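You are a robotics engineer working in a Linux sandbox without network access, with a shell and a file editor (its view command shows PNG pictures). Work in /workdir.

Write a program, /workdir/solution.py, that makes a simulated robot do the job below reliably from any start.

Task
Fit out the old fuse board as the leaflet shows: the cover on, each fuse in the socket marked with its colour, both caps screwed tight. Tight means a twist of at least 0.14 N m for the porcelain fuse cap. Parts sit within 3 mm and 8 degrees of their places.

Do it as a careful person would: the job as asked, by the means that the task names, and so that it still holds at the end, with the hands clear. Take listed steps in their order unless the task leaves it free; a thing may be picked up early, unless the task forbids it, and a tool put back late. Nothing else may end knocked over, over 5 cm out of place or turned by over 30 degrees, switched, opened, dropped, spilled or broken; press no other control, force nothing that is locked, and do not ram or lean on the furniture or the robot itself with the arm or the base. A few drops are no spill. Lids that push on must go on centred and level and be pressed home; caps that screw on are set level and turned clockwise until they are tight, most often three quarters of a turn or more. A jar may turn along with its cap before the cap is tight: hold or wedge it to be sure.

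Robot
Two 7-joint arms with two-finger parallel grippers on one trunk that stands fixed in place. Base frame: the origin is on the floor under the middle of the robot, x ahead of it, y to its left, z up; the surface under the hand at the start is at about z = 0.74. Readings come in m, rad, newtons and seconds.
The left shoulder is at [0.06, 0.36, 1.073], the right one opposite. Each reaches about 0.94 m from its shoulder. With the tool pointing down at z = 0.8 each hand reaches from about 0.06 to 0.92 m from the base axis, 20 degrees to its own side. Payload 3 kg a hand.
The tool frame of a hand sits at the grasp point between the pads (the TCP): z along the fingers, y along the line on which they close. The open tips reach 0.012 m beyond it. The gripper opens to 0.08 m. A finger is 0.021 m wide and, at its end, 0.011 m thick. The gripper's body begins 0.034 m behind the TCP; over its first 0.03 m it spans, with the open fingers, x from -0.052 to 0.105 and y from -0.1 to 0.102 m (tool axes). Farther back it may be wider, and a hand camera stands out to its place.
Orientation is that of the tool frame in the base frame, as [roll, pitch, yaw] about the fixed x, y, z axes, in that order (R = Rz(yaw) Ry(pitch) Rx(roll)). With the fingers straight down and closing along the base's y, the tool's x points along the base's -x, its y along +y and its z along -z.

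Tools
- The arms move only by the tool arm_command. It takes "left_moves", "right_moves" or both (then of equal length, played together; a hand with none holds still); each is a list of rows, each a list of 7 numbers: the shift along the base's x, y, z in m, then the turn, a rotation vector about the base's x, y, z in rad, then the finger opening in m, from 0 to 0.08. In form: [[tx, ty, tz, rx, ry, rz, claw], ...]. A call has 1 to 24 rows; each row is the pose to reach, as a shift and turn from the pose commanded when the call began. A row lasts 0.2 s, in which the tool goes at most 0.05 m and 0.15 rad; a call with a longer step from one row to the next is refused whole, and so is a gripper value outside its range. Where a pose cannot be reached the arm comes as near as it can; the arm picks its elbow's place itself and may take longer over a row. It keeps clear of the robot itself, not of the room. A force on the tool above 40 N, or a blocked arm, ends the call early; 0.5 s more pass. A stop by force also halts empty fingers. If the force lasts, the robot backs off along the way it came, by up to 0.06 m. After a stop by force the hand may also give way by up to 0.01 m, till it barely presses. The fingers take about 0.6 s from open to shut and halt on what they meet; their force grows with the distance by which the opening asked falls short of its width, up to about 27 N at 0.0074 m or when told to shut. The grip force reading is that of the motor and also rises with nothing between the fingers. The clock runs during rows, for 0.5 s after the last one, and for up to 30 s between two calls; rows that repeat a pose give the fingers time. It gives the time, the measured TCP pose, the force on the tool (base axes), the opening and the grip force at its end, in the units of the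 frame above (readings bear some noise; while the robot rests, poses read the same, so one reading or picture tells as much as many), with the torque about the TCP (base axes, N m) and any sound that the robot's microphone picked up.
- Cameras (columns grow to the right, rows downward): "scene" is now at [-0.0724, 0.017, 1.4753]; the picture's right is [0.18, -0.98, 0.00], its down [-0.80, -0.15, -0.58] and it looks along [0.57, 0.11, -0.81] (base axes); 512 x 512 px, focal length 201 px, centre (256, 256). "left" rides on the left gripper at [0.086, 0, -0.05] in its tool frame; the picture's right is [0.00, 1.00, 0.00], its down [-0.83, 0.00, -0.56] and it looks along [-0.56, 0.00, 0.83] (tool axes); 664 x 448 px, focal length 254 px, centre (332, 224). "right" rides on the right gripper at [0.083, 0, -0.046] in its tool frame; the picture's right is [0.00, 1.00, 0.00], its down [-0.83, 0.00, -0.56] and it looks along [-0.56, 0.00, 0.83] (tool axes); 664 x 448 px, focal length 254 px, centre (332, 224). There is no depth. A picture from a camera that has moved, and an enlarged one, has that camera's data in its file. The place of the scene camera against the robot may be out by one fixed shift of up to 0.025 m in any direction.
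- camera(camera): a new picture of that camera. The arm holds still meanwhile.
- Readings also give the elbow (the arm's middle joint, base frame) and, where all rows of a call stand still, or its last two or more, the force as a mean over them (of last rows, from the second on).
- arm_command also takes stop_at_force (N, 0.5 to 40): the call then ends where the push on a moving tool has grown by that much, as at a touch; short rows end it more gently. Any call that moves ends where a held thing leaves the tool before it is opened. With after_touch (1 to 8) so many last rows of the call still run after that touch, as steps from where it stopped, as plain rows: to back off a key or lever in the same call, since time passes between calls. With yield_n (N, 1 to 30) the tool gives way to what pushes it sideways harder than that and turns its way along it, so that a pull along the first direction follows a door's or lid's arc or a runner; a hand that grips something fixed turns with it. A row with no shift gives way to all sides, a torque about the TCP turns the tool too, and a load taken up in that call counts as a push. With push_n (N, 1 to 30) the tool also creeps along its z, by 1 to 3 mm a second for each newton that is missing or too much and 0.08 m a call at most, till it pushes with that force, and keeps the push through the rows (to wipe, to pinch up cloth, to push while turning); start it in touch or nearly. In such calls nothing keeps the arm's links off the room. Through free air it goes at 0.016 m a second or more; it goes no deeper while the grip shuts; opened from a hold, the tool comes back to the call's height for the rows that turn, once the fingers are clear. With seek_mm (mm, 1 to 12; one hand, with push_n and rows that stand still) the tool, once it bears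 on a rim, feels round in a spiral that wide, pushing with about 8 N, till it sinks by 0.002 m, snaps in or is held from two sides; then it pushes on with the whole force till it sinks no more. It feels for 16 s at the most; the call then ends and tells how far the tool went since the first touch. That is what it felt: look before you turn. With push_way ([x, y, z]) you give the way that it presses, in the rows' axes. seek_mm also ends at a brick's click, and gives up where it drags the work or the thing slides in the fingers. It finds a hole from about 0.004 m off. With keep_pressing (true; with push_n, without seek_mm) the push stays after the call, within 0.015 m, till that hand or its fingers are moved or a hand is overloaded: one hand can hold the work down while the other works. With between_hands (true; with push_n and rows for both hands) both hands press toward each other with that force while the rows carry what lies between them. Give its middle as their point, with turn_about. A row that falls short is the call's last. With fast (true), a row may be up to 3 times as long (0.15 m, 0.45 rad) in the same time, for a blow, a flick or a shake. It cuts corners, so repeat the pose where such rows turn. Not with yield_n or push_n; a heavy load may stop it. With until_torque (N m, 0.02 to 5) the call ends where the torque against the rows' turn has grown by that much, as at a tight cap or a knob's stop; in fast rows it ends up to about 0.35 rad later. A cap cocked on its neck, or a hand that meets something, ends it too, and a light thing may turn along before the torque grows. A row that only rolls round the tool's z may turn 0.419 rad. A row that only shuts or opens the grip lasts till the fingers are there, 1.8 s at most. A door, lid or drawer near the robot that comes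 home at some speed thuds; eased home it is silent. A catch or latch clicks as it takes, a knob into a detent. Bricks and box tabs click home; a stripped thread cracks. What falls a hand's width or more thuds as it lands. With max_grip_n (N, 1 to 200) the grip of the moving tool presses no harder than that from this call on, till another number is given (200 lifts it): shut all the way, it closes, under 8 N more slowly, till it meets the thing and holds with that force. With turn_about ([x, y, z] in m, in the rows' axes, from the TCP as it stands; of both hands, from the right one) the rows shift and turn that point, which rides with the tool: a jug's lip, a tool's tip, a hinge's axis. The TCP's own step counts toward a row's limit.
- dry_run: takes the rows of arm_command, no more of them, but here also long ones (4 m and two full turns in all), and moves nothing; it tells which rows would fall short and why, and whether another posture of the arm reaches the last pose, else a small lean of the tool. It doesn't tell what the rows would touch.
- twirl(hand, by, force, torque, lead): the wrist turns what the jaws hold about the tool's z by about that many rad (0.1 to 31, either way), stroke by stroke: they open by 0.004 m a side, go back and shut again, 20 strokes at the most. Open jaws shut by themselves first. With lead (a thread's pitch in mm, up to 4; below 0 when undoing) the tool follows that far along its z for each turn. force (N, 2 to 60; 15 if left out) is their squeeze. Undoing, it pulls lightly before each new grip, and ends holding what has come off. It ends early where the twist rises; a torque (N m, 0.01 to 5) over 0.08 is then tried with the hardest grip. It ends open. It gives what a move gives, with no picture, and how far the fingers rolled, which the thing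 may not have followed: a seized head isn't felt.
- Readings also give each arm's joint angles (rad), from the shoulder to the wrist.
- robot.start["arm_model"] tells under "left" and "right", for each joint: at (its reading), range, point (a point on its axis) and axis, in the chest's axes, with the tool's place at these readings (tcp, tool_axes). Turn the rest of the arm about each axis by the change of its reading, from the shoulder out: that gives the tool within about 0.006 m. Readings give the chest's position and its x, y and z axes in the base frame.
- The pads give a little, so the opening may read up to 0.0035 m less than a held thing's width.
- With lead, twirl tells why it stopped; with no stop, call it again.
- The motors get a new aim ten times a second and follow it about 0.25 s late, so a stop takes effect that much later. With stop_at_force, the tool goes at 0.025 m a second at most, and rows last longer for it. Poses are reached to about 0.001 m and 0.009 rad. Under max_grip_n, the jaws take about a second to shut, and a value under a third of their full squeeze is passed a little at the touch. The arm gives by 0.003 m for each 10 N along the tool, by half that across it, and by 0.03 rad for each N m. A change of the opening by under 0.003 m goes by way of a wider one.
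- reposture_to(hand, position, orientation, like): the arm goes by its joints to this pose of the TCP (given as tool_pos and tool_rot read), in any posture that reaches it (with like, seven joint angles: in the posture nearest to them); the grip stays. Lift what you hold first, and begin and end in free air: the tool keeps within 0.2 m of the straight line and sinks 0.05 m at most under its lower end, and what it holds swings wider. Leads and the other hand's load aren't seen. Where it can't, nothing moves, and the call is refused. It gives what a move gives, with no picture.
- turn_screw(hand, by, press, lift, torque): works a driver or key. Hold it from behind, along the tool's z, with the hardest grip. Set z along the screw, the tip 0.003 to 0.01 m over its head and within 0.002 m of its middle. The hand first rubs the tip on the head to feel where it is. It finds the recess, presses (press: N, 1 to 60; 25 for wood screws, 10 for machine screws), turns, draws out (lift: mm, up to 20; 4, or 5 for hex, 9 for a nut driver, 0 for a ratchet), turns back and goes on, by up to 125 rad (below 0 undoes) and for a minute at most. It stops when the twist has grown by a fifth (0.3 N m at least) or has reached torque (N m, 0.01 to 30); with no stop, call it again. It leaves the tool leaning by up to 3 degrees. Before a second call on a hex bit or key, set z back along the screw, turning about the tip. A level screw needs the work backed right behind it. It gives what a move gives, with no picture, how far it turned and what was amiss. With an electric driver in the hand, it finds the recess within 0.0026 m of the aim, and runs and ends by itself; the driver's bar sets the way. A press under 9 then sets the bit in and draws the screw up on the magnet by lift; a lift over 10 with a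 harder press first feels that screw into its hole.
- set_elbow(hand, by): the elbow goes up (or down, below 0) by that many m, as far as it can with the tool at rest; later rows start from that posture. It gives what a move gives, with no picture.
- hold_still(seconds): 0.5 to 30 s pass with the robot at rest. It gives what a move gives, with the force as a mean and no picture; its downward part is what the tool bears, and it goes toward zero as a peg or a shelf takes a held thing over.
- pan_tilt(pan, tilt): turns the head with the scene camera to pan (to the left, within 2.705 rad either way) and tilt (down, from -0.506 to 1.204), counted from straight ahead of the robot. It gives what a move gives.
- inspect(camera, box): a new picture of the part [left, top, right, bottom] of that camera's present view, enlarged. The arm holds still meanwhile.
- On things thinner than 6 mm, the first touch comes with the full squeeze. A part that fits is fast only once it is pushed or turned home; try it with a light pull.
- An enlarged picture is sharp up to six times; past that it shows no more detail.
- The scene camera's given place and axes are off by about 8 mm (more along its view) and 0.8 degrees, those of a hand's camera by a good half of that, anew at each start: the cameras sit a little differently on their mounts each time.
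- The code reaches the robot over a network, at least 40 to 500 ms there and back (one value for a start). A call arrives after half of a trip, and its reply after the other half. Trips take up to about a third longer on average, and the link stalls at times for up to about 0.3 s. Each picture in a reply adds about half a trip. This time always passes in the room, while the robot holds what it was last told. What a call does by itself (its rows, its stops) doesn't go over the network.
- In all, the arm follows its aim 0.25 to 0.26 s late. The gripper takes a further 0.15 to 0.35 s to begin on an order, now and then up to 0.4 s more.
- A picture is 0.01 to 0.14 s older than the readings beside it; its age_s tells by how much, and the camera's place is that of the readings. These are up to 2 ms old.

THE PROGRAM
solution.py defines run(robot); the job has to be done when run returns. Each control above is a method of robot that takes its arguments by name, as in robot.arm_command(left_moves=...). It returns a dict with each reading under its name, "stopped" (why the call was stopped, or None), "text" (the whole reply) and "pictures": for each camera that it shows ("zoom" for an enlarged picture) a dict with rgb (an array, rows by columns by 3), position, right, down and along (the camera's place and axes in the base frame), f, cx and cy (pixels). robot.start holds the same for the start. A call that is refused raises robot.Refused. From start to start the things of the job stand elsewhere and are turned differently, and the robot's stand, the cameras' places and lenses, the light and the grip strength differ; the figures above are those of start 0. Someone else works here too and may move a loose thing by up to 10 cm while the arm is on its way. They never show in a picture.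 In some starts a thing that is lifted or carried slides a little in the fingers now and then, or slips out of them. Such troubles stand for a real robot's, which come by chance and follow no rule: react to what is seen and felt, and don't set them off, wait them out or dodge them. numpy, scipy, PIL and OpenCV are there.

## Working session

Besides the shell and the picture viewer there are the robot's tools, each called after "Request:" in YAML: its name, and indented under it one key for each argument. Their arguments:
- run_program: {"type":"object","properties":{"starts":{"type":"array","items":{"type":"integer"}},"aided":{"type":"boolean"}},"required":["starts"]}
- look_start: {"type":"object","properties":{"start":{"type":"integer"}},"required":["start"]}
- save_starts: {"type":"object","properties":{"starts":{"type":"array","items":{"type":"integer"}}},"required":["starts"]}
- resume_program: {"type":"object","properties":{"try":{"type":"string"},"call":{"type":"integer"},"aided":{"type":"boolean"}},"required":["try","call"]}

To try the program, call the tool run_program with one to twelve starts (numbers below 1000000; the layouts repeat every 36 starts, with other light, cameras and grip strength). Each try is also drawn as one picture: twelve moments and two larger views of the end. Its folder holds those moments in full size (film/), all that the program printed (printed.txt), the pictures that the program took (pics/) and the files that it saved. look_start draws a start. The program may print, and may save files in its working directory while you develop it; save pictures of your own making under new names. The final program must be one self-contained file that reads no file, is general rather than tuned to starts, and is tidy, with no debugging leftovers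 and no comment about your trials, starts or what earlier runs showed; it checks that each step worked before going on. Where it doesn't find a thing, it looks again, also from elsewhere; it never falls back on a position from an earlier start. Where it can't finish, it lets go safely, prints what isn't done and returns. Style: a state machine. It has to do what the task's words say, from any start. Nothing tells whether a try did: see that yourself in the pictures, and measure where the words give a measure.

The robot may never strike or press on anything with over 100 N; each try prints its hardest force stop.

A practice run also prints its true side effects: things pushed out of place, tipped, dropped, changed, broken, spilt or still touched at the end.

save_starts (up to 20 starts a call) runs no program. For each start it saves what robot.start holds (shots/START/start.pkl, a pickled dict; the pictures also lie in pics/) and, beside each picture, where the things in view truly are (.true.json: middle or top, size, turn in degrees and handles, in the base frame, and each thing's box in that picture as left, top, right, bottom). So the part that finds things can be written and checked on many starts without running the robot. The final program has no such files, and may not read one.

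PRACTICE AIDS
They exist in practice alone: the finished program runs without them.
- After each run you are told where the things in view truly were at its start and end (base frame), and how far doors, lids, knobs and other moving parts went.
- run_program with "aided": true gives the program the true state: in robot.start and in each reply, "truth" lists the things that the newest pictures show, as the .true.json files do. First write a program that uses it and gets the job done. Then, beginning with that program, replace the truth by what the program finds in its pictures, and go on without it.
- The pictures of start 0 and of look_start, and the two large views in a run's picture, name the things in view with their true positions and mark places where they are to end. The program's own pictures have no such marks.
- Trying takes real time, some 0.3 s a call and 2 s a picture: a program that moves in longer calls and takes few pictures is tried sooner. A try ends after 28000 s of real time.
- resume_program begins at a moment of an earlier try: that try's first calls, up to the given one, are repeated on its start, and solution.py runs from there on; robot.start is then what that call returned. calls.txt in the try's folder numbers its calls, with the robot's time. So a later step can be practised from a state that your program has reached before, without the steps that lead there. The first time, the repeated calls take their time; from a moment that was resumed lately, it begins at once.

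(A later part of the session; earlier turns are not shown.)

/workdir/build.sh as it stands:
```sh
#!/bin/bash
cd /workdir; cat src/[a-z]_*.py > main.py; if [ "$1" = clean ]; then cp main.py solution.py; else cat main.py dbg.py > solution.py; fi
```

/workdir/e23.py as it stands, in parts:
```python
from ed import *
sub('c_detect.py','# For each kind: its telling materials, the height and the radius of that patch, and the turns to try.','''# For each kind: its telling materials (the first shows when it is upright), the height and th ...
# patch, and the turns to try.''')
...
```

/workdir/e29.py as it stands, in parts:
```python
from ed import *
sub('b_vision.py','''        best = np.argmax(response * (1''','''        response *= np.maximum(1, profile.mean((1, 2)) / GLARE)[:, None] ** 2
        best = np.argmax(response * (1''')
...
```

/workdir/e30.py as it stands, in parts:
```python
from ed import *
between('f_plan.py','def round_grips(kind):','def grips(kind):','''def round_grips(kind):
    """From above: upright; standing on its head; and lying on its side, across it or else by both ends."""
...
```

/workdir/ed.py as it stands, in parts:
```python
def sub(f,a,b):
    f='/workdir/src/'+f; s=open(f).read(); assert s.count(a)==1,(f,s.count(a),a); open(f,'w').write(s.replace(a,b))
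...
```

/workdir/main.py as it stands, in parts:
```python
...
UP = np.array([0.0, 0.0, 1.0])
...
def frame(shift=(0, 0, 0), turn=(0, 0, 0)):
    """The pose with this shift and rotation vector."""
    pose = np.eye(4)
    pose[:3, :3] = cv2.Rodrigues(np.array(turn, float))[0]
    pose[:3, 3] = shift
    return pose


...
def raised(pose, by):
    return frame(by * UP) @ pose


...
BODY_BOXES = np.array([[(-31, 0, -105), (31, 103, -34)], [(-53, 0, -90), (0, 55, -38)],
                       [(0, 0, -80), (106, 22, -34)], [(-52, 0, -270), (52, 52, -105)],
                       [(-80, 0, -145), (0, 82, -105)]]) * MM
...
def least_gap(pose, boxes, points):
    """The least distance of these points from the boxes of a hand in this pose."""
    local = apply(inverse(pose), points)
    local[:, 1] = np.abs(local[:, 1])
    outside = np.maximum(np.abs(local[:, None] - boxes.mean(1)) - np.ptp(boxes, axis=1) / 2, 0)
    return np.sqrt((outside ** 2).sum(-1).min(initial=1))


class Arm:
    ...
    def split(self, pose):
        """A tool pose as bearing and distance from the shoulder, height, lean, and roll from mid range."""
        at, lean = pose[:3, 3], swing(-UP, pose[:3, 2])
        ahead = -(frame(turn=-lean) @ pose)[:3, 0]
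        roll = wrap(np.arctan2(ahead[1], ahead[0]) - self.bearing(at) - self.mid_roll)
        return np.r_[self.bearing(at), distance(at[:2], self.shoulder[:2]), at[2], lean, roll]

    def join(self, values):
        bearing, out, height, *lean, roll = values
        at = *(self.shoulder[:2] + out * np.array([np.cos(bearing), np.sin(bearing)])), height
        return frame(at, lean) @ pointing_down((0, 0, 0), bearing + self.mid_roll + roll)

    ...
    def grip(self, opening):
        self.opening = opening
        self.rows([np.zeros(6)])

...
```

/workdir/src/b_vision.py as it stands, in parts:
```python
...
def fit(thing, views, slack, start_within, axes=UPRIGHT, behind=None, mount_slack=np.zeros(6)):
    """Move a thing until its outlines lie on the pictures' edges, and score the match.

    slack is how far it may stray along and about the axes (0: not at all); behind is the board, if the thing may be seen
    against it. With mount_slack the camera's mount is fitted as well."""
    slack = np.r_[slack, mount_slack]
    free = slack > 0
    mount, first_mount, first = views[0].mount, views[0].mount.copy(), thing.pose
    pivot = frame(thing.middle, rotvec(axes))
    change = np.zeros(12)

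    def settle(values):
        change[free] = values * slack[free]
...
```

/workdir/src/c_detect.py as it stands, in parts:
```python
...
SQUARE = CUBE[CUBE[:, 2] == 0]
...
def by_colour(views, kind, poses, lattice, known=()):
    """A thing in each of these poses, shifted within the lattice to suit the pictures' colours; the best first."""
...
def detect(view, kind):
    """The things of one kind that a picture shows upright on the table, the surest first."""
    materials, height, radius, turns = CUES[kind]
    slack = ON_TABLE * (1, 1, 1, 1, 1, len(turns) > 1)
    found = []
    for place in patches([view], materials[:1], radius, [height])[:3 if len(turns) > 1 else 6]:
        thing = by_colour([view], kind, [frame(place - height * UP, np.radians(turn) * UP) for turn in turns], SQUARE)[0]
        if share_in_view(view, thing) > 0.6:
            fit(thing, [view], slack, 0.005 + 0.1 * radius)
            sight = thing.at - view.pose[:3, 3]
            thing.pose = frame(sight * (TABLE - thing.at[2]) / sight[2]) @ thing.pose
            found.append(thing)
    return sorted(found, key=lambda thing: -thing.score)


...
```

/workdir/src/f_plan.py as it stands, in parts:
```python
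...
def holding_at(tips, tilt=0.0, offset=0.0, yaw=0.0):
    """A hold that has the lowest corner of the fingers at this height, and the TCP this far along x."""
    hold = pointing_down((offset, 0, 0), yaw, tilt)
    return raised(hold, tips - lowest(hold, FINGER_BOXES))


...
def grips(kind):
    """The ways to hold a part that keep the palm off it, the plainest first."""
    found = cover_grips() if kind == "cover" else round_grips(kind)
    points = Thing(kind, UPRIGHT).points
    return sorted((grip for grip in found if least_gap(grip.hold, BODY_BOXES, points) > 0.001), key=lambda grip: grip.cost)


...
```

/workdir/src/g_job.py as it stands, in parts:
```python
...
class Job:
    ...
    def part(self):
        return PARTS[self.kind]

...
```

```bash
cd /workdir; sed -n 330,600p src/g_job.py; cat dbg.py inj.py
```

```text
        return self.search if arm.calibrated else self.survey

    def give_up(self):
        self.given_up = True
        return self.set_aside if self.holding else self.finish

    def finish(self):
        """Get the hand clear, and tell how the job stands."""
        left = ", ".join(f"{kind} ({label} socket)" if label else kind for kind, label in self.steps)
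        print(f"Not done: {left}" if left else "The board is fitted out.")
        if self.holding:
            self.arm.go(raised(self.arm.pose, TABLE - self.held.points[:, 2].min()), stop_at_force=TOUCH)
        self.let_go(max(self.arm.opening, 0.04))
        self.rise(self.arm)
        return None

    # -- the step at hand

    @property
    def kind(self):
        return self.steps[0][0]

    @property
    def part(self):
        return PARTS[self.kind]

    @property
    def seat_pose(self):
        return self.scene.place_on_board(self.steps[0][1], self.part.seat)

    @property
    def board_arm(self):
        return min(self.arms, key=lambda arm: distance(arm.shoulder, self.scene.board.at))

    @property
    def goal(self):
        return self.seat_pose if self.plan.spot is None else self.plan.spot

    @property
    def held(self):
        return Thing(self.kind, self.arm.pose @ self.in_hand, SURE)

    @property
    def holding(self):
        return self.in_hand is not None and abs(self.arm.gap - self.plan.grip.width + 0.001) < 0.004

    # -- planning

    def picks(self, shift=(0, 0, 0)):
        """The ways to take the part where it rests, or would after this shift, the cheapest first."""
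        obstacles, found = self.scene.obstacles(self.target), []
        for grip in self.grips:
            poses = tool_poses(self.kind, frame(shift) @ self.target.pose, grip.hold)
            for arm in self.arms:
                cost, pick = best_pose(arm, poses, obstacles, grip.opening)
                if pick is not None:
                    found.append(Plan(cost + grip.cost + 0.5 * (arm is not self.arm), arm, grip, pick))
        return sorted(found, key=lambda plan: plan.cost)

    def drags(self):
        """Ways to drag the part to where it can be taken: the arm, its pose on the part's top, and the shift."""
        part, obstacles = self.target, self.scene.obstacles(self.target)
        turns = np.arange(12) * np.pi / 6
        ways = [spin(turn)[:3, 0] for turn in turns]
        if self.kind != "cover" and abs(part.pose[2, 2]) < 0.8:  # along its axis, so that it does not roll
            ways = [unit(part.pose[:3, 2] * (sign, sign, 0)) for sign in (1, -1)]
        walls = cKDTree(obstacles[obstacles[:, 2] > part.points[:, 2].min() + 0.005, :2])
        shifts = [length * way for length, way in product((0.035, 0.06), ways)]
        for shift in shifts:
            room = [walls.query((part.points + share * shift)[:, :2])[0].min() for share in np.linspace(0, 1, 12)]
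            if min(room) > min(room[0] - 0.001, 0.008) and self.picks(shift):
                top = frame((*(part.middle + 0.006 * unit(shift))[:2], part.points[:, 2].max()))
                for tilt, arm in product(TILTS, self.arms):
                    poses = [top @ holding_at(0, tilt, yaw=turn) for turn in turns]
                    pose = best_pose(arm, poses, np.vstack([obstacles, obstacles - shift]), 0)[1]
                    if pose is not None:
                        yield arm, pose, shift

    def cheapest(self, picks, spots=((0, None),)):
        """The best way on from one of these picks: to the part's place, or to one of these (cost, spot) pairs."""
        obstacles, best, least = self.scene.obstacles(self.target), None, np.inf
        for plan, (toll, spot) in product(picks, spots):
            where, opening = (self.seat_pose, None) if spot is None else (spot, plan.grip.opening)
            cost = plan.cost + toll
            if cost < least:
                cost += best_pose(plan.arm, tool_poses(self.kind, where, plan.grip.hold), obstacles, opening)[0]
            if cost < least:
                best, least = replace(plan, cost=cost, spot=spot), cost
        return best

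    def detour(self, picks):
        """A plan that puts the part down on the free table, as near to upright as one of these picks allows."""
        poses = stances(self.kind)
        for rank, stance in enumerate(poses):
            able = [plan for plan in picks if tool_poses(self.kind, raised(stance, TABLE), plan.grip.hold)]
            if able and (plan := self.cheapest(able, self.handy_spots(stance, poses[:max(rank, 1)]))):
                return plan
        return None

    def handy_spots(self, stance, better):
        """Poses in this stance on the free table near the board, each with the cost of going on to a better one."""
        def dip(grip, poses, height):
            tools = chain(*(tool_poses(self.kind, raised(pose, height), grip.hold) for pose in poses))
            return max((-tool[2, 2] for tool in tools), default=0)

        part, board = self.target, self.scene.board
        grip = max(self.grips, key=lambda grip: min(
            dip(grip, [stance], TABLE), dip(grip, better, TABLE + self.part.seat * grip.fits)) - 0.1 * grip.cost)
        obstacles, found = self.scene.obstacles(part), []
        spots = self.scene.free_spots(Thing(self.kind, UPRIGHT).radius, part)[:160:4]
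        headings = np.arange(1 if stance is UPRIGHT and self.kind != "cover" else 8) * np.pi / 4
        for spot, heading in product(spots, headings):
            pose = frame(spot, heading * UP) @ stance
            for arm in sorted(self.arms, key=lambda arm: arm is not self.board_arm):
                cost = best_pose(arm, tool_poses(self.kind, pose, grip.hold), obstacles, grip.opening)[0]
                if cost < np.inf:
                    cost += distance(spot, board.at) + distance(spot, part.at) + 2 * (arm is not self.board_arm)
                    found.append((cost, pose))
                    break
        return sorted(found, key=lambda entry: entry[0])

    def tool_for(self, goal, hold=None):
        """The tool pose that has the part at this goal."""
        hold = inverse(self.in_hand) if hold is None else hold
        pose = best_pose(self.arm, tool_poses(self.kind, goal, hold), self.scene.obstacles())[1]
        if pose is None:
            raise Setback(f"the {self.kind} cannot be brought to its place as it is held")
        return pose

    def over_seat(self, height, roll):
        """The tool pose with this roll, upright and this high over where it would hold the seated part."""
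        return self.arm.join(np.r_[self.arm.split(raised(self.seat_pose @ holding_at(self.part.tips_home), height))[:6], roll])

    # -- looking

    def aim_at(self, spot, roll):
        self.rise(self.arm)
        self.arm.unwind()
        if not self.holding:
            self.arm.opening = 0.08
        self.arm.go(self.arm.viewpoint(spot, roll))

    def look_at(self, spot, roll=0.0):
        self.aim_at(spot, roll)
        return self.look_past_part()

    def look_past_part(self):
        view = self.arm.look()
        if self.holding:
            view.hide(self.held.points)
        return view

    def examine(self, place):
        """Look at a place from three sides, enlarged; gives the step's part if it is there."""
        around = place + (0.03 + Thing(self.kind, UPRIGHT).radius) * CUBE[np.abs(CUBE).sum(1) == 1]
        views = []
        for roll in SIDES[::-1] if self.arm.roll > self.arm.split(self.arm.viewpoint(place))[6] else SIDES:
            self.aim_at(place, roll)
            views.append(self.arm.look(around))
        part = self.scene.identify(views, self.kind, place, self.seen_in_place(views))
        return part if part.score > self.part.likeness and part.support > LEAST_SUPPORT else None

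    def refit(self, part, view):
        turn_shows = self.kind == "cover" or abs(part.pose[2, 2]) < 0.8
        slack = RESTING * (1, 1, 1, 1, 1, turn_shows)
        return fit(Thing(self.kind, part.pose), [view], slack, 0.004, behind=self.scene.board)

    def fit_mount(self, sights, within):
        """Fit the board and the camera's mount to several pictures at once."""
        for share in (1, 0.4):
            fit(self.scene.board, sights, FLAT, within * share, mount_slack=np.repeat((0.004, 0.006), 3))
        if self.scene.board.score < SURE:
            self.arm.mount[:] = 0
            raise Setback("the pictures of the board do not agree")

    def measure_hold(self):
        """Find the part in the fingers, where it may have slid down or swung round."""
        tool, held = self.arm.pose, self.held
        view = self.arm.look(np.vstack([held.points, held.points - LONGEST_SLIDE * UP]))
        for swings in ((0,), (0.2, -0.2), (0.45, -0.45, 0.7, -0.7)):
            tries = [fit(Thing(self.kind, raised(tool @ frame(turn=(0, angle, 0)) @ self.in_hand, -slide)),
                         [view], IN_HAND, 0.003, tool, self.scene.board)
                     for angle, slide in product(swings, np.linspace(0, LONGEST_SLIDE, 6))]
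            best = max(tries, key=lambda thing: thing.score - 10 * distance(thing.at, held.at))
            if best.score > FAINT:
                self.in_hand = inverse(tool) @ best.pose
                return

    def seen_in_place(self, views):
        """The best match for the step's part in its place on the board."""
        poses = [raised(self.seat_pose, proud) for proud in np.arange(5) * 0.004]
        if self.target and self.sits_level(self.target):
            poses.append(self.target.pose)
        return max((fit(Thing(self.kind, pose), views, IN_PLACE, 0.004, behind=self.scene.board) for pose in poses),
                   key=lambda thing: thing.support)

    def sits_level(self, part):
        """Is the part upright over its seat, and no higher than where it enters?"""
        pose = inverse(self.seat_pose) @ part.pose
        off = Thing(self.kind, pose).middle[:2]
        return pose[2, 2] > np.cos(self.part.lean) and np.linalg.norm(off) < 0.008 and pose[2, 3] < 0.02

    # -- moving

    def rise(self, arm):
        if arm.height < OVER_ALL - 0.01:
            arm.go(arm.within_reach(raised(arm.pose, OVER_ALL - arm.height)))

    def rest(self, arm):
        self.rise(arm)
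        arm.go(arm.resting)

    def change_to(self, arm):
        if arm is not self.arm:
            self.rest(self.arm)
            self.arm = arm
            arm.reposture(arm.viewpoint(self.scene.board.at))

    def travel(self, goal):
        """Move to a pose by the lowest route that keeps clear of all things."""
        arm, obstacles = self.arm, self.scene.obstacles()
        start = arm.pose
        load = None if self.in_hand is None else Thing(self.kind, self.in_hand).points
        routes = [[goal]] + [[arm.within_reach(raised(pose, max(0, height - pose[2, 3]))) for pose in (start, goal)]
                             + [goal] for height in (0.89, 0.96, OVER_ALL)]

        def risk(route):
            gaps = np.array([arm.clearance(pose, obstacles, max(arm.opening, arm.gap), load)
                             for pose in arm.path([start, *route], 0.015)])
            return (np.maximum(1 - gaps / ROOMY, 0) ** 3 + 0.005).sum()

        if arm.go(*min(routes, key=risk)):
            arm.spoilt.append(goal)
            raise Setback("the arm did not get to its pose")

    def reach_down(self, pose):
        """Bring the open fingers down along their length, to a last step from the pose."""
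        self.travel(backed(pose, HOVER))
        if self.arm.go(backed(pose, STEP), stop_at_force=TOUCH):
            raise Setback("the fingers did not get down")

    def feel_in(self):
        self.arm.rows([np.zeros(6)] * 4, push_n=6, seek_mm=3, push_way=[0, 0, -1])

    def twist_home(self):
        """Turn on by small steps while measuring the twist; tells whether it got high enough."""
        twists = []
        for _ in range(12):
            self.arm.screw(0.04, 0.04)
            twists.append(self.arm.twist)
            self.arm.grip(0)
            twists.append(self.arm.twist)
            if np.mean(twists[-4:]) > TIGHT_TWIST and len(twists) >= 4:
                return True
        return False

    def let_go(self, opening):
        """Open the fingers and draw them back."""
        self.in_hand = None
        self.arm.grip(opening)
        if self.arm.height < 0.87:
            self.arm.go(backed(self.arm.pose, HOVER), pace=0.5)

    def check_hold(self):
        if not self.holding:
            raise Setback(f"the {self.kind} is not in the fingers")


def run(robot):
    Job(robot).run()


# ---- development hooks
import pickle as _pickle, functools as _ft, time as _time
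np.set_printoptions(precision=3, suppress=True, linewidth=200)
_count = [0]
_look = Arm.look
_log = open("log.txt", "w")
_job = [None]
_jl = open("joints.txt", "w")
def _p(*a):
    print(*a, file=_log); _log.flush()
def _saving_look(self, zoom_on=None):
    view = _look(self, zoom_on)
    j = _job[0]
    _pickle.dump(dict(rgb=np.uint8(view.rgb), focal=view.focal, centre=view.centre, given=view.given, tool=view.tool, gap=self.gap, mount=view.mount.copy(), side=self.side, t=self.readings["t"],
                      in_hand=j.in_hand, step=j.steps[:1], board=j.scene and (j.scene.board.pose, j.scene.board.shape)), open("v%03d.pkl" % _count[0], "wb"))
    _p("    v%03d" % _count[0], "zoom" if zoom_on is not None else "whole")
    _count[0] += 1
    return view
Arm.look = _saving_look
_call = Arm.call
def _logging_call(self, control, **a):
    r = _call(self, control, **a)
    rows = a.get(self.side + "_moves", [])
    _p("      %.1f %s %d rows %s pos %s gap %.4f F %s %s %s" % (r["t"], control, len(rows), {k: v for k, v in a.items() if not k.endswith("moves") and control != "reposture_to"} or "", np.round(self.pose[:3, 3], 4).tolist(), self.gap, str(r[self.side + "_ft_force"]) + " Tz %.2f" % self.twist + " W%.1f" % (self.mirror * self.joints[0] - self.bearing(self.wrist(self.pose))) + (" J%s" % np.round(self.joints, 1).tolist() if "short" in r["text"] or control == "reposture_to" else ""), (r["stopped"] or "")[:90],
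        " | ".join(l for l in r["text"].split("\n") if any(w in l for w in ("short", "sound", "rolled", "since", "heard")))))
    _jl.write(repr((self.side, r["t"], self.pose.round(4).tolist(), list(self.joints))) + "\n"); _jl.flush()
    return r
Arm.call = _logging_call
_fit = fit
def fit(thing, views, slack, start_within, *a, **k):
    before = thing.at.copy()
    _fit(thing, views, slack, start_within, *a, **k)
    import sys
    who = sys._getframe(1).f_code.co_name
    if who not in ("detect", "follow_board", "identify") and not (who == "<genexpr>" and sys._getframe(2).f_code.co_name not in ("approach", "seen_in_place")):
        _p("      fit[%s] %s score %.2f at %s moved %s tilt %.1f" % (who, thing.kind, thing.score, np.round(thing.at, 4).tolist(), np.round((thing.at - before) * 1000, 1), np.degrees(np.arccos(min(1, thing.pose[2, 2])))))
    return thing
def _wrap(name):
    f = getattr(Job, name)
    @_ft.wraps(f)
    def g(self):
        _job[0] = self
        _p("%.1f %s %s" % (self.arm.readings["t"], name.upper(), self.steps[:1])); t0 = _time.process_time()
        try:
            nxt = f(self)
        except Exception as e:
            _p("  !!", repr(e)); raise
        if name in ("survey", "search", "approach", "recover") and self.scene:
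            _p("   loose:", [(t.kind, np.round(t.at[:2], 3).tolist(), round(t.score, 2)) for t in self.scene.loose])
        if name == "survey":
            _p("   leaflets:", [(np.round(t.at[:2], 3).tolist(), round(np.degrees(rotvec(t.pose)[2]))) for t in self.scene.leaflets], self.scene.labels, self.arm.mount * 1000)
        if name == "prepare" and self.plan:
            p = self.plan; _p("   plan: cost %.2f %s pick %s gripcost %.2f spot %s" % (p.cost, p.arm.side, p.arm.split(p.pick), p.grip.cost, None if p.spot is None else p.spot[:3, 3]))
        if _time.process_time() - t0 > 3: _p("   cpu %.1f" % (_time.process_time() - t0))
        return nxt
    setattr(Job, name, g)
for _n in "find_board survey choose search prepare drag approach grasp carry set_aside put_down insert check seat tighten next_step recover give_up finish".split():
    _wrap(_n)
_identify = Scene.identify
def _log_identify(self, views, kind, place, likely):
    part = _identify(self, views, kind, place, likely)
    _pickle.dump(dict(kind=kind, place=place, leaflets=[l.pose for l in self.leaflets], found=part.pose, score=part.score), open("id%03d.pkl" % (_count[0] - 3), "wb"))
    _p("   IDENTIFY v%d at %s -> score %.2f support %.0f middle %s z-axis %s tilt %.0f" % (_count[0] - 3, place, part.score, part.support, part.middle, part.pose[:3, 2], np.degrees(np.arccos(np.clip(part.pose[2, 2], -1, 1)))))
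    return part
Scene.identify = _log_identify


# ---- injected troubles (development only)
_rng = np.random.default_rng(int(_time.time() * 1000) % 2 ** 31)
_state = [None]
_armed = {}
_NAMES = {"cover": "two-hole fuse cover", "red fuse": "red bottle fuse", "green fuse": "green bottle fuse", "cap": "porcelain fuse cap"}
def _truth():
    j = _job[0]
    found = [t for t in j.robot.camera(camera=j.arm.side).get("truth") or [] if t["name"] == _NAMES[j.kind]]
    for t in found: _p("      TRUTH", t["centre"], "yaw", t["yaw"], "tilt", t["tilt"], t["foot_top_z"])
    return found
_identify2 = Scene.identify
def _identify3(self, *a):
    part = _identify2(self, *a)
    _pickle.dump(_truth(), open("tr%03d.pkl" % (_count[0] - 3), "wb"))
    return part
Scene.identify = _identify3
_rows = Arm.rows
def _dropping_rows(self, rows, **o):
    j = _job[0]
    key = len(j.steps)
    if key not in _armed:
        _armed[key] = _rng.choice(["grasp", "carry"], p=[LIFT_SHARE, 1 - LIFT_SHARE]) if _rng.random() < DROP.get(j.kind if j.steps else None, 0) else None
    if j.steps and j.holding and self.opening == 0 and _armed[key] == _state[0] and np.linalg.norm(rows[-1][:3]) > 0.03:
        _armed[key] = None
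        k = _rng.integers(0, len(rows))
        moves = [[*map(float, row), 0.0] for row in rows[:k]] + [[*map(float, row), float(j.plan.grip.width + 0.008)] for row in (list(rows) + [rows[-1]] * 3)[k:k + 4]]
        if _state[0] == "grasp":
            moves = [[*map(float, np.array(rows[-1]) * f), 0.0] for f in np.array([0.5, 1]) * _rng.uniform(0.3, 1)]
            if _rng.random() < FLING:
                axis = j.arm.pose[:3, 1] * _rng.choice([1, -1]) if j.kind != "cover" or _rng.random() < 0.4 else j.arm.pose[:3, 0] * _rng.choice([1, -1])
                top = np.array(rows[-1]); top[2] = 0.09; angle = _rng.uniform(0.5, 0.9)
                moves = [[*map(float, top * f), 0.0] for f in (0.4, 0.7, 1)] + [[*map(float, top[:3]), *map(float, axis * angle * f), 0.0] for f in np.linspace(0, 1, 8)[1:]]
            moves += [moves[-1][:6] + [float(j.plan.grip.width + 0.008)]] * 3
        _p("   INJECT drop in", _state[0], k, "of", len(rows))
        self.call("arm_command", **{self.side + "_moves": moves[:24]})
        _rows(self, [np.zeros(6)])
        return True
    return _rows(self, rows, **o)
Arm.rows = _dropping_rows
def _track(name):
    f = getattr(Job, name)
    @_ft.wraps(f)
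    def g(self):
        _state[0] = name
        return f(self)
    setattr(Job, name, g)
for _n in "find_board survey choose search prepare drag approach grasp carry set_aside put_down insert check seat tighten next_step recover give_up finish".split():
    _track(_n)
_tool_for = Job.tool_for
_skewed = {}
def _skew_tool_for(self, goal, hold=None):
    pose = _tool_for(self, goal, hold)
    if _state[0] == "insert" and SKEW.get(self.kind) and len(self.steps) not in _skewed:
        a = _rng.uniform(0, 6.28); d = _rng.uniform(*SKEW[self.kind]); _skewed[len(self.steps)] = 1
        _p("   INJECT skew %.1f mm" % (d * 1000))
        pose = frame((d * np.cos(a), d * np.sin(a), 0)) @ pose
    return pose
Job.tool_for = _skew_tool_for
DROP, SKEW, LIFT_SHARE, FLING = {}, {}, 0.35, 0.5
FORCE_DRAG = False
_dragged = set()
_picks = Job.picks
def _forced_picks(self, shift=(0, 0, 0)):
    if FORCE_DRAG and not any(shift) and self.target.pose[2, 2] < 0.9 and len(self.steps) not in _dragged:
        return []
    if any(shift): _dragged.add(len(self.steps)); _p("   INJECT drag", shift)
    return _picks(self, shift)
Job.picks = _forced_picks
```

```bash
cd /workdir; cp -r src bak/src_e30; cat > e31.py <<'EOF'
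from ed import sub
sub("b_vision.py", '''    slack is how far it may stray along and about the axes (0: not at all); behind is the board, if the thing may be seen
    against it. With mount_slack the camera's mount is fitted as well."""''', '''    slack is how far it may stray along and about the axes (0: not at all); behind is the board, if the thing may be
    seen against it. With mount_slack the camera's mount is fitted as well."""''')
sub("c_detect.py", '''        thing = by_colour([view], kind, [frame(place - height * UP, np.radians(turn) * UP) for turn in turns], SQUARE)[0]
''', '''        poses = [frame(place - height * UP, np.radians(turn) * UP) for turn in turns]
        thing = by_colour([view], kind, poses, SQUARE)[0]
''')
sub("f_plan.py", '''    return sorted((grip for grip in found if least_gap(grip.hold, BODY_BOXES, points) > 0.001), key=lambda grip: grip.cost)
''', '''    found = [grip for grip in found if least_gap(grip.hold, BODY_BOXES, points) > 0.001]
    return sorted(found, key=lambda grip: grip.cost)
''')
sub("g_job.py", '''        return self.arm.join(np.r_[self.arm.split(raised(self.seat_pose @ holding_at(self.part.tips_home), height))[:6], roll])
''', '''        pose = raised(self.seat_pose @ holding_at(self.part.tips_home), height)
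        return self.arm.join(np.r_[self.arm.split(pose)[:6], roll])
''')
EOF
cat ed.py; python3 e31.py; awk 'length>120 {print FILENAME": "FNR": "length}' src/*.py; ./build.sh; python3 -c "import main"; cat st.sh lg.sh
```

```text
def sub(f,a,b):
    f='/workdir/src/'+f; s=open(f).read(); assert s.count(a)==1,(f,s.count(a),a); open(f,'w').write(s.replace(a,b))
def between(f,a,b,new):
    f='/workdir/src/'+f; s=open(f).read(); assert s.count(a)==1,(f,a); i=s.index(a); j=s.index(b,i+1); open(f,'w').write(s[:i]+new+s[j:])
#!/bin/bash
# st.sh run : the states, setbacks and identifications
grep -n -E "^[0-9.]+ [A-Z_]+|!!|IDENT|TRUTH|INJECT|plan:|left the tool" runs/$1/log.txt | sed -e "s/\[('//" -e "s/')\]//" -e "s/', '/ /" -e "s/', None)\]//" | cut -c1-${2:-170} | awk '/^[0-9]+:[0-9.]+ [A-Z]/{split($1,a,":"); printf "%s ", a[1]":"$2; next}{print ""; sub(/^[0-9]+: */,""); print "   "$0}' | grep -v '^$'; echo
#!/bin/bash
# lg.sh run from to : compact log
cut -c1-${4:-200} runs/$1/log.txt | sed -n "$2,$3p" | grep -v -E "arm_command 1 rows  pos.*Tz -?[0-9.]+ W[-0-9.]+ *$" | sed -e 's/arm_command //' -e 's/stopped in row/SIR/' -e 's/(right hand): //' -e 's/^      / /'
```

Request:
run_program:
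  starts: [204,205,206,207,208,209,210,211,212,213,214,215]

```text
start 204: the program ran to its end; ended at 1387 s after 720 calls; force stops 0; side effects: none; picture: runs/045_start204/film.png
truly, at the start (base frame, m): slate fuse board middle [0.696, -0.016, 0.771], turned -159.0 degrees; two-hole fuse cover middle [0.593, -0.169, 0.758], turned -44.0 degrees; red bottle fuse middle [0.466, -0.006, 0.765], turned -169.0 degrees; green bottle fuse middle [0.57, 0.137, 0.765], turned 101.0 degrees; porcelain fuse cap middle [0.509, 0.165, 0.756], turned 102.0 degrees; porcelain fuse cap middle [0.782, -0.219, 0.756], turned 108.0 degrees; blue bottle fuse middle [0.449, 0.088, 0.771], turned 135.0 degrees; wooden fuse stand middle [0.449, 0.088, 0.753], turned -45.0 degrees; fuse board leaflet middle [0.896, 0.16, 0.873], turned -49.0 degrees
truly, at the end (base frame, m): slate fuse board middle [0.696, -0.015, 0.771], turned -159.0 degrees; two-hole fuse cover middle [0.701, -0.031, 0.779], turned 21.0 degrees; red bottle fuse middle [0.673, -0.041, 0.794], turned -163.0 degrees; green bottle fuse middle [0.731, -0.019, 0.794], turned 35.0 degrees; porcelain fuse cap middle [0.673, -0.041, 0.809], turned 95.0 degrees; porcelain fuse cap middle [0.731, -0.019, 0.809], turned -45.0 degrees; blue bottle fuse middle [0.449, 0.088, 0.771], turned 135.0 degrees; wooden fuse stand middle [0.449, 0.088, 0.753], turned -45.0 degrees
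Setback in carry: the cover is not in the fingers
Setback in carry: the board is not seen where it was
Setback in check: the board is not where it was
Setback in search: the cap is nowhere to be seen
Setback in search: the cap is nowhere to be seen
Not done: cap (red socket)

start 205: the program ran to its end; ended at 559 s after 311 calls; force stops 0; side effects: none; picture: runs/045_start205/film.png
truly, at the start (base frame, m): slate fuse board middle [0.554, -0.156, 0.771], turned -96.0 degrees; two-hole fuse cover middle [0.707, -0.133, 0.758], turned -92.0 degrees; red bottle fuse middle [0.465, 0.133, 0.765], turned -179.0 degrees; green bottle fuse middle [0.448, -0.233, 0.765], turned 163.0 degrees; porcelain fuse cap middle [0.685, 0.043, 0.756], turned -56.0 degrees; porcelain fuse cap middle [0.721, -0.273, 0.756], turned -91.0 degrees; blue bottle fuse middle [0.53, 0.095, 0.771], turned 90.0 degrees; wooden fuse stand middle [0.53, 0.095, 0.753], turned -90.0 degrees; fuse board leaflet middle [0.903, -0.117, 0.873], turned -77.0 degrees
truly, at the end (base frame, m): slate fuse board middle [0.555, -0.157, 0.771], turned -96.0 degrees; two-hole fuse cover middle [0.57, -0.159, 0.779], turned -96.0 degrees; red bottle fuse middle [0.567, -0.189, 0.794], turned 58.0 degrees; green bottle fuse middle [0.574, -0.128, 0.794], turned -136.0 degrees; porcelain fuse cap middle [0.567, -0.189, 0.808], turned 151.0 degrees; porcelain fuse cap middle [0.574, -0.128, 0.809], turned 101.0 degrees; blue bottle fuse middle [0.53, 0.095, 0.771], turned 90.0 degrees; fuse board leaflet middle [0.903, -0.117, 0.873], turned -77.0 degrees; wooden fuse stand middle [0.53, 0.095, 0.753], turned -90.0 degrees
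Setback in approach: the cap is not where it was seen
Setback in grasp: the cap is not between the fingers
The board is fitted out.

start 206: the program ran to its end; ended at 527 s after 279 calls; force stops 0; side effects: none; picture: runs/045_start206/film.png
truly, at the start (base frame, m): slate fuse board middle [0.58, -0.064, 0.771], turned -41.0 degrees; two-hole fuse cover middle [0.71, -0.312, 0.758], turned -65.0 degrees; red bottle fuse middle [0.453, 0.157, 0.765], turned -97.0 degrees; green bottle fuse middle [0.35, 0.027, 0.765], turned -26.0 degrees; porcelain fuse cap middle [0.593, 0.087, 0.756], turned -134.0 degrees; porcelain fuse cap middle [0.653, -0.215, 0.756], turned 46.0 degrees; blue bottle fuse middle [0.414, 0.053, 0.771], turned 135.0 degrees; wooden fuse stand middle [0.414, 0.053, 0.753], turned -45.0 degrees; fuse board leaflet middle [0.847, 0.158, 0.873], turned -28.0 degrees
truly, at the end (base frame, m): slate fuse board middle [0.579, -0.064, 0.771], turned -40.0 degrees; two-hole fuse cover middle [0.59, -0.052, 0.779], turned -40.0 degrees; red bottle fuse middle [0.613, -0.072, 0.794], turned -92.0 degrees; green bottle fuse middle [0.566, -0.032, 0.794], turned 19.0 degrees; porcelain fuse cap middle [0.566, -0.032, 0.808], turned 95.0 degrees; porcelain fuse cap middle [0.613, -0.072, 0.809], turned 22.0 degrees; blue bottle fuse middle [0.414, 0.053, 0.771], turned 135.0 degrees; wooden fuse stand middle [0.414, 0.053, 0.753], turned -45.0 degrees; fuse board leaflet middle [0.847, 0.158, 0.873], turned -28.0 degrees
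Setback in approach: the cap is not where it was seen
The board is fitted out.

start 207: the program ran to its end; ended at 1491 s after 716 calls; force stops 0; side effects: none; picture: runs/045_start207/film.png
truly, at the start (base frame, m): slate fuse board middle [0.64, -0.06, 0.771], turned -67.0 degrees; two-hole fuse cover middle [0.855, -0.15, 0.758], turned -109.0 degrees; red bottle fuse middle [0.55, -0.172, 0.765], turned -132.0 degrees; green bottle fuse middle [0.609, 0.142, 0.765], turned -124.0 degrees; porcelain fuse cap middle [0.469, 0.139, 0.756], turned -106.0 degrees; porcelain fuse cap middle [0.697, 0.075, 0.756], turned 135.0 degrees; fuse board leaflet middle [0.845, 0.174, 0.873], turned -35.0 degrees; blue bottle fuse middle [0.414, 0.053, 0.771], turned 135.0 degrees; wooden fuse stand middle [0.414, 0.053, 0.753], turned -45.0 degrees
truly, at the end (base frame, m): slate fuse board middle [0.641, -0.06, 0.771], turned -68.0 degrees; two-hole fuse cover middle [0.657, -0.055, 0.779], turned -67.0 degrees; red bottle fuse middle [0.668, -0.083, 0.794], turned -128.0 degrees; green bottle fuse middle [0.644, -0.025, 0.794], turned 167.0 degrees; porcelain fuse cap middle [0.644, -0.025, 0.808], turned 48.0 degrees; porcelain fuse cap middle [0.668, -0.083, 0.809], turned 29.0 degrees; blue bottle fuse middle [0.414, 0.053, 0.771], turned 135.0 degrees; wooden fuse stand middle [0.414, 0.053, 0.753], turned -45.0 degrees
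Setback in check: the board is not where it was
Setback in check: the board is not where it was
Setback in search: the cap is nowhere to be seen
Setback in search: the cap is nowhere to be seen
Not done: cap (red socket)

start 208: the program ran to its end; ended at 483 s after 271 calls; force stops 0; side effects: none; picture: runs/045_start208/film.png
truly, at the start (base frame, m): slate fuse board middle [0.741, -0.115, 0.771], turned 41.0 degrees; two-hole fuse cover middle [0.879, -0.307, 0.758], turned 57.0 degrees; red bottle fuse middle [0.399, 0.04, 0.765], turned -3.0 degrees; green bottle fuse middle [0.583, -0.144, 0.765], turned -37.0 degrees; porcelain fuse cap middle [0.593, 0.083, 0.756], turned 85.0 degrees; porcelain fuse cap middle [0.778, -0.293, 0.756], turned -40.0 degrees; blue bottle fuse middle [0.52, -0.053, 0.771], turned 135.0 degrees; wooden fuse stand middle [0.52, -0.053, 0.753], turned -45.0 degrees; fuse board leaflet middle [0.943, 0.078, 0.873], turned -28.0 degrees
truly, at the end (base frame, m): slate fuse board middle [0.739, -0.116, 0.771], turned 41.0 degrees; two-hole fuse cover middle [0.728, -0.103, 0.779], turned 41.0 degrees; red bottle fuse middle [0.752, -0.083, 0.794], turned -20.0 degrees; green bottle fuse middle [0.705, -0.124, 0.794], turned -117.0 degrees; porcelain fuse cap middle [0.752, -0.083, 0.809], turned -109.0 degrees; porcelain fuse cap middle [0.705, -0.124, 0.808], turned 135.0 degrees; fuse board leaflet middle [0.943, 0.078, 0.873], turned -28.0 degrees; blue bottle fuse middle [0.52, -0.053, 0.771], turned 135.0 degrees; wooden fuse stand middle [0.52, -0.053, 0.753], turned -45.0 degrees
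Setback in seat: the fingers did not get down
The board is fitted out.

start 209: the program ran to its end; ended at 447 s after 247 calls; force stops 0; side effects: none; picture: runs/045_start209/film.png
truly, at the start (base frame, m): slate fuse board middle [0.683, -0.125, 0.771], turned -47.0 degrees; two-hole fuse cover middle [0.847, -0.261, 0.758], turned 51.0 degrees; red bottle fuse middle [0.5, -0.126, 0.765], turned 153.0 degrees; green bottle fuse middle [0.788, -0.024, 0.765], turned 17.0 degrees; porcelain fuse cap middle [0.59, -0.19, 0.756], turned 172.0 degrees; porcelain fuse cap middle [0.63, -0.239, 0.756], turned 3.0 degrees; blue bottle fuse middle [0.484, -0.018, 0.771], turned 135.0 degrees; wooden fuse stand middle [0.484, -0.018, 0.753], turned -45.0 degrees
truly, at the end (base frame, m): slate fuse board middle [0.683, -0.125, 0.771], turned -47.0 degrees; two-hole fuse cover middle [0.695, -0.115, 0.779], turned 133.0 degrees; red bottle fuse middle [0.716, -0.136, 0.794], turned -179.0 degrees; green bottle fuse middle [0.674, -0.091, 0.794], turned -116.0 degrees; porcelain fuse cap middle [0.716, -0.136, 0.809], turned 53.0 degrees; porcelain fuse cap middle [0.674, -0.091, 0.809], turned 171.0 degrees; fuse board leaflet middle [0.936, 0.022, 0.873], turned -46.0 degrees; blue bottle fuse middle [0.484, -0.018, 0.771], turned 135.0 degrees; wooden fuse stand middle [0.484, -0.018, 0.753], turned -45.0 degrees
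The board is fitted out.

start 210: the program ran to its end; ended at 421 s after 241 calls; force stops 0; side effects: none; picture: runs/045_start210/film.png
truly, at the start (base frame, m): slate fuse board middle [0.609, -0.072, 0.771], turned -48.0 degrees; two-hole fuse cover middle [0.839, -0.207, 0.758], turned 25.0 degrees; red bottle fuse middle [0.487, -0.102, 0.765], turned -90.0 degrees; green bottle fuse middle [0.52, -0.153, 0.765], turned -119.0 degrees; porcelain fuse cap middle [0.689, 0.057, 0.756], turned -102.0 degrees; porcelain fuse cap middle [0.751, -0.268, 0.756], turned 20.0 degrees; fuse board leaflet middle [0.839, 0.183, 0.873], turned -34.0 degrees; blue bottle fuse middle [0.414, 0.053, 0.771], turned 135.0 degrees; wooden fuse stand middle [0.414, 0.053, 0.753], turned -45.0 degrees
truly, at the end (base frame, m): slate fuse board middle [0.608, -0.071, 0.771], turned -47.0 degrees; two-hole fuse cover middle [0.62, -0.06, 0.779], turned 133.0 degrees; red bottle fuse middle [0.64, -0.082, 0.794], turned -46.0 degrees; green bottle fuse middle [0.598, -0.037, 0.794], turned -123.0 degrees; porcelain fuse cap middle [0.64, -0.083, 0.809], turned -9.0 degrees; porcelain fuse cap middle [0.599, -0.037, 0.809], turned -148.0 degrees; blue bottle fuse middle [0.414, 0.053, 0.771], turned 135.0 degrees; wooden fuse stand middle [0.414, 0.053, 0.753], turned -45.0 degrees; fuse board leaflet middle [0.839, 0.183, 0.873], turned -34.0 degrees
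The board is fitted out.

start 211: the program ran to its end; ended at 1675 s after 809 calls; force stops 0; side effects: none; picture: runs/045_start211/film.png
truly, at the start (base frame, m): slate fuse board middle [0.779, -0.13, 0.771], turned -145.0 degrees; two-hole fuse cover middle [0.539, -0.033, 0.758], turned 172.0 degrees; red bottle fuse middle [0.593, 0.175, 0.765], turned 115.0 degrees; green bottle fuse middle [0.365, 0.277, 0.765], turned -51.0 degrees; porcelain fuse cap middle [0.387, 0.054, 0.756], turned -165.0 degrees; porcelain fuse cap middle [0.568, 0.078, 0.756], turned -25.0 degrees; blue bottle fuse middle [0.414, 0.124, 0.771], turned 135.0 degrees; wooden fuse stand middle [0.414, 0.124, 0.753], turned -45.0 degrees; fuse board leaflet middle [0.817, 0.263, 0.873], turned -49.0 degrees
truly, at the end (base frame, m): slate fuse board middle [0.78, -0.132, 0.771], turned -145.0 degrees; two-hole fuse cover middle [0.79, -0.145, 0.779], turned -145.0 degrees; red bottle fuse middle [0.764, -0.162, 0.794], turned 90.0 degrees; green bottle fuse middle [0.815, -0.127, 0.794], turned -3.0 degrees; porcelain fuse cap middle [0.764, -0.162, 0.808], turned -27.0 degrees; porcelain fuse cap middle [0.815, -0.127, 0.809], turned 84.0 degrees; blue bottle fuse middle [0.414, 0.124, 0.771], turned 135.0 degrees; wooden fuse stand middle [0.414, 0.124, 0.753], turned -45.0 degrees
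Setback in approach: the cap is not where it was seen
Setback in check: the board is not where it was
Setback in check: the board is not where it was
Setback in check: the board is not where it was
Setback in check: the board is not where it was
Setback in search: the cap is nowhere to be seen
Setback in search: the cap is nowhere to be seen
Not done: cap (red socket)

start 212: the program ran to its end; ended at 492 s after 241 calls; force stops 0; side effects: none; picture: runs/045_start212/film.png
truly, at the start (base frame, m): slate fuse board middle [0.625, -0.099, 0.771], turned -81.0 degrees; two-hole fuse cover middle [0.778, -0.323, 0.758], turned -104.0 degrees; red bottle fuse middle [0.455, 0.12, 0.765], turned 131.0 degrees; green bottle fuse middle [0.779, -0.053, 0.765], turned -21.0 degrees; porcelain fuse cap middle [0.519, 0.066, 0.756], turned -103.0 degrees; porcelain fuse cap middle [0.842, -0.146, 0.756], turned 143.0 degrees; fuse board leaflet middle [0.772, 0.179, 0.873], turned -43.0 degrees; blue bottle fuse middle [0.449, 0.018, 0.771], turned 135.0 degrees; wooden fuse stand middle [0.449, 0.018, 0.753], turned -45.0 degrees
truly, at the end (base frame, m): slate fuse board middle [0.624, -0.098, 0.771], turned -82.0 degrees; two-hole fuse cover middle [0.64, -0.096, 0.779], turned -82.0 degrees; red bottle fuse middle [0.645, -0.127, 0.794], turned 156.0 degrees; green bottle fuse middle [0.636, -0.066, 0.794], turned 7.0 degrees; porcelain fuse cap middle [0.636, -0.065, 0.809], turned 155.0 degrees; porcelain fuse cap middle [0.644, -0.126, 0.809], turned 8.0 degrees; blue bottle fuse middle [0.449, 0.018, 0.771], turned 135.0 degrees; wooden fuse stand middle [0.449, 0.018, 0.753], turned -45.0 degrees; fuse board leaflet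 middle [0.772, 0.179, 0.873], turned -43.0 degrees
The board is fitted out.

start 213: the program ran to its end; ended at 422 s after 238 calls; force stops 0; side effects: none; picture: runs/045_start213/film.png
truly, at the start (base frame, m): slate fuse board middle [0.735, -0.128, 0.771], turned 148.0 degrees; two-hole fuse cover middle [0.847, -0.302, 0.758], turned -158.0 degrees; red bottle fuse middle [0.659, 0.066, 0.765], turned -10.0 degrees; green bottle fuse middle [0.411, 0.119, 0.765], turned -69.0 degrees; porcelain fuse cap middle [0.622, 0.125, 0.756], turned 29.0 degrees; porcelain fuse cap middle [0.791, 0.018, 0.756], turned 100.0 degrees; blue bottle fuse middle [0.52, 0.018, 0.771], turned 135.0 degrees; wooden fuse stand middle [0.52, 0.018, 0.753], turned -45.0 degrees
truly, at the end (base frame, m): slate fuse board middle [0.735, -0.128, 0.771], turned 147.0 degrees; two-hole fuse cover middle [0.725, -0.141, 0.779], turned 148.0 degrees; red bottle fuse middle [0.7, -0.125, 0.794], turned -103.0 degrees; green bottle fuse middle [0.752, -0.158, 0.794], turned -115.0 degrees; porcelain fuse cap middle [0.7, -0.125, 0.809], turned 106.0 degrees; porcelain fuse cap middle [0.752, -0.158, 0.809], turned -63.0 degrees; blue bottle fuse middle [0.52, 0.018, 0.771], turned 135.0 degrees; wooden fuse stand middle [0.52, 0.018, 0.753], turned -45.0 degrees; fuse board leaflet middle [1.0, 0.012, 0.873], turned -46.0 degrees
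The board is fitted out.

start 214: the program ran to its end; ended at 516 s after 246 calls; force stops 0; side effects: none; picture: runs/045_start214/film.png
truly, at the start (base frame, m): slate fuse board middle [0.672, -0.093, 0.771], turned 40.0 degrees; two-hole fuse cover middle [0.817, -0.286, 0.758], turned 55.0 degrees; red bottle fuse middle [0.363, 0.081, 0.765], turned 7.0 degrees; green bottle fuse middle [0.556, 0.003, 0.765], turned -68.0 degrees; porcelain fuse cap middle [0.593, -0.225, 0.756], turned 24.0 degrees; porcelain fuse cap middle [0.91, -0.151, 0.756], turned 16.0 degrees; fuse board leaflet middle [0.879, 0.147, 0.873], turned -48.0 degrees; blue bottle fuse middle [0.449, 0.018, 0.771], turned 135.0 degrees; wooden fuse stand middle [0.449, 0.018, 0.753], turned -45.0 degrees
truly, at the end (base frame, m): slate fuse board middle [0.668, -0.093, 0.771], turned 40.0 degrees; two-hole fuse cover middle [0.657, -0.08, 0.779], turned 40.0 degrees; red bottle fuse middle [0.682, -0.061, 0.794], turned 138.0 degrees; green bottle fuse middle [0.634, -0.1, 0.794], turned -178.0 degrees; porcelain fuse cap middle [0.634, -0.1, 0.809], turned -143.0 degrees; porcelain fuse cap middle [0.682, -0.06, 0.808], turned 86.0 degrees; fuse board leaflet middle [0.879, 0.147, 0.873], turned -48.0 degrees; blue bottle fuse middle [0.449, 0.018, 0.771], turned 135.0 degrees; wooden fuse stand middle [0.449, 0.018, 0.753], turned -45.0 degrees
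The board is fitted out.

start 215: the program ran to its end; ended at 524 s after 259 calls; force stops 0; side effects: none; picture: runs/045_start215/film.png
truly, at the start (base frame, m): slate fuse board middle [0.64, -0.064, 0.771], turned 140.0 degrees; two-hole fuse cover middle [0.742, -0.213, 0.758], turned -152.0 degrees; red bottle fuse middle [0.558, -0.164, 0.765], turned 157.0 degrees; green bottle fuse middle [0.813, -0.071, 0.765], turned -40.0 degrees; porcelain fuse cap middle [0.389, 0.167, 0.756], turned 149.0 degrees; porcelain fuse cap middle [0.629, -0.251, 0.756], turned -34.0 degrees; fuse board leaflet middle [0.829, 0.145, 0.873], turned -52.0 degrees; blue bottle fuse middle [0.414, 0.053, 0.771], turned 135.0 degrees; wooden fuse stand middle [0.414, 0.053, 0.753], turned -45.0 degrees
truly, at the end (base frame, m): slate fuse board middle [0.639, -0.066, 0.771], turned 140.0 degrees; two-hole fuse cover middle [0.629, -0.078, 0.779], turned -40.0 degrees; red bottle fuse middle [0.605, -0.058, 0.794], turned 84.0 degrees; green bottle fuse middle [0.652, -0.098, 0.794], turned -18.0 degrees; porcelain fuse cap middle [0.605, -0.058, 0.809], turned 69.0 degrees; porcelain fuse cap middle [0.653, -0.098, 0.809], turned 156.0 degrees; blue bottle fuse middle [0.414, 0.053, 0.771], turned 135.0 degrees; wooden fuse stand middle [0.414, 0.053, 0.753], turned -45.0 degrees; fuse board leaflet middle [0.829, 0.145, 0.873], turned -52.0 degrees
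Setback in approach: the cover is not where it was seen
The board is fitted out.
```

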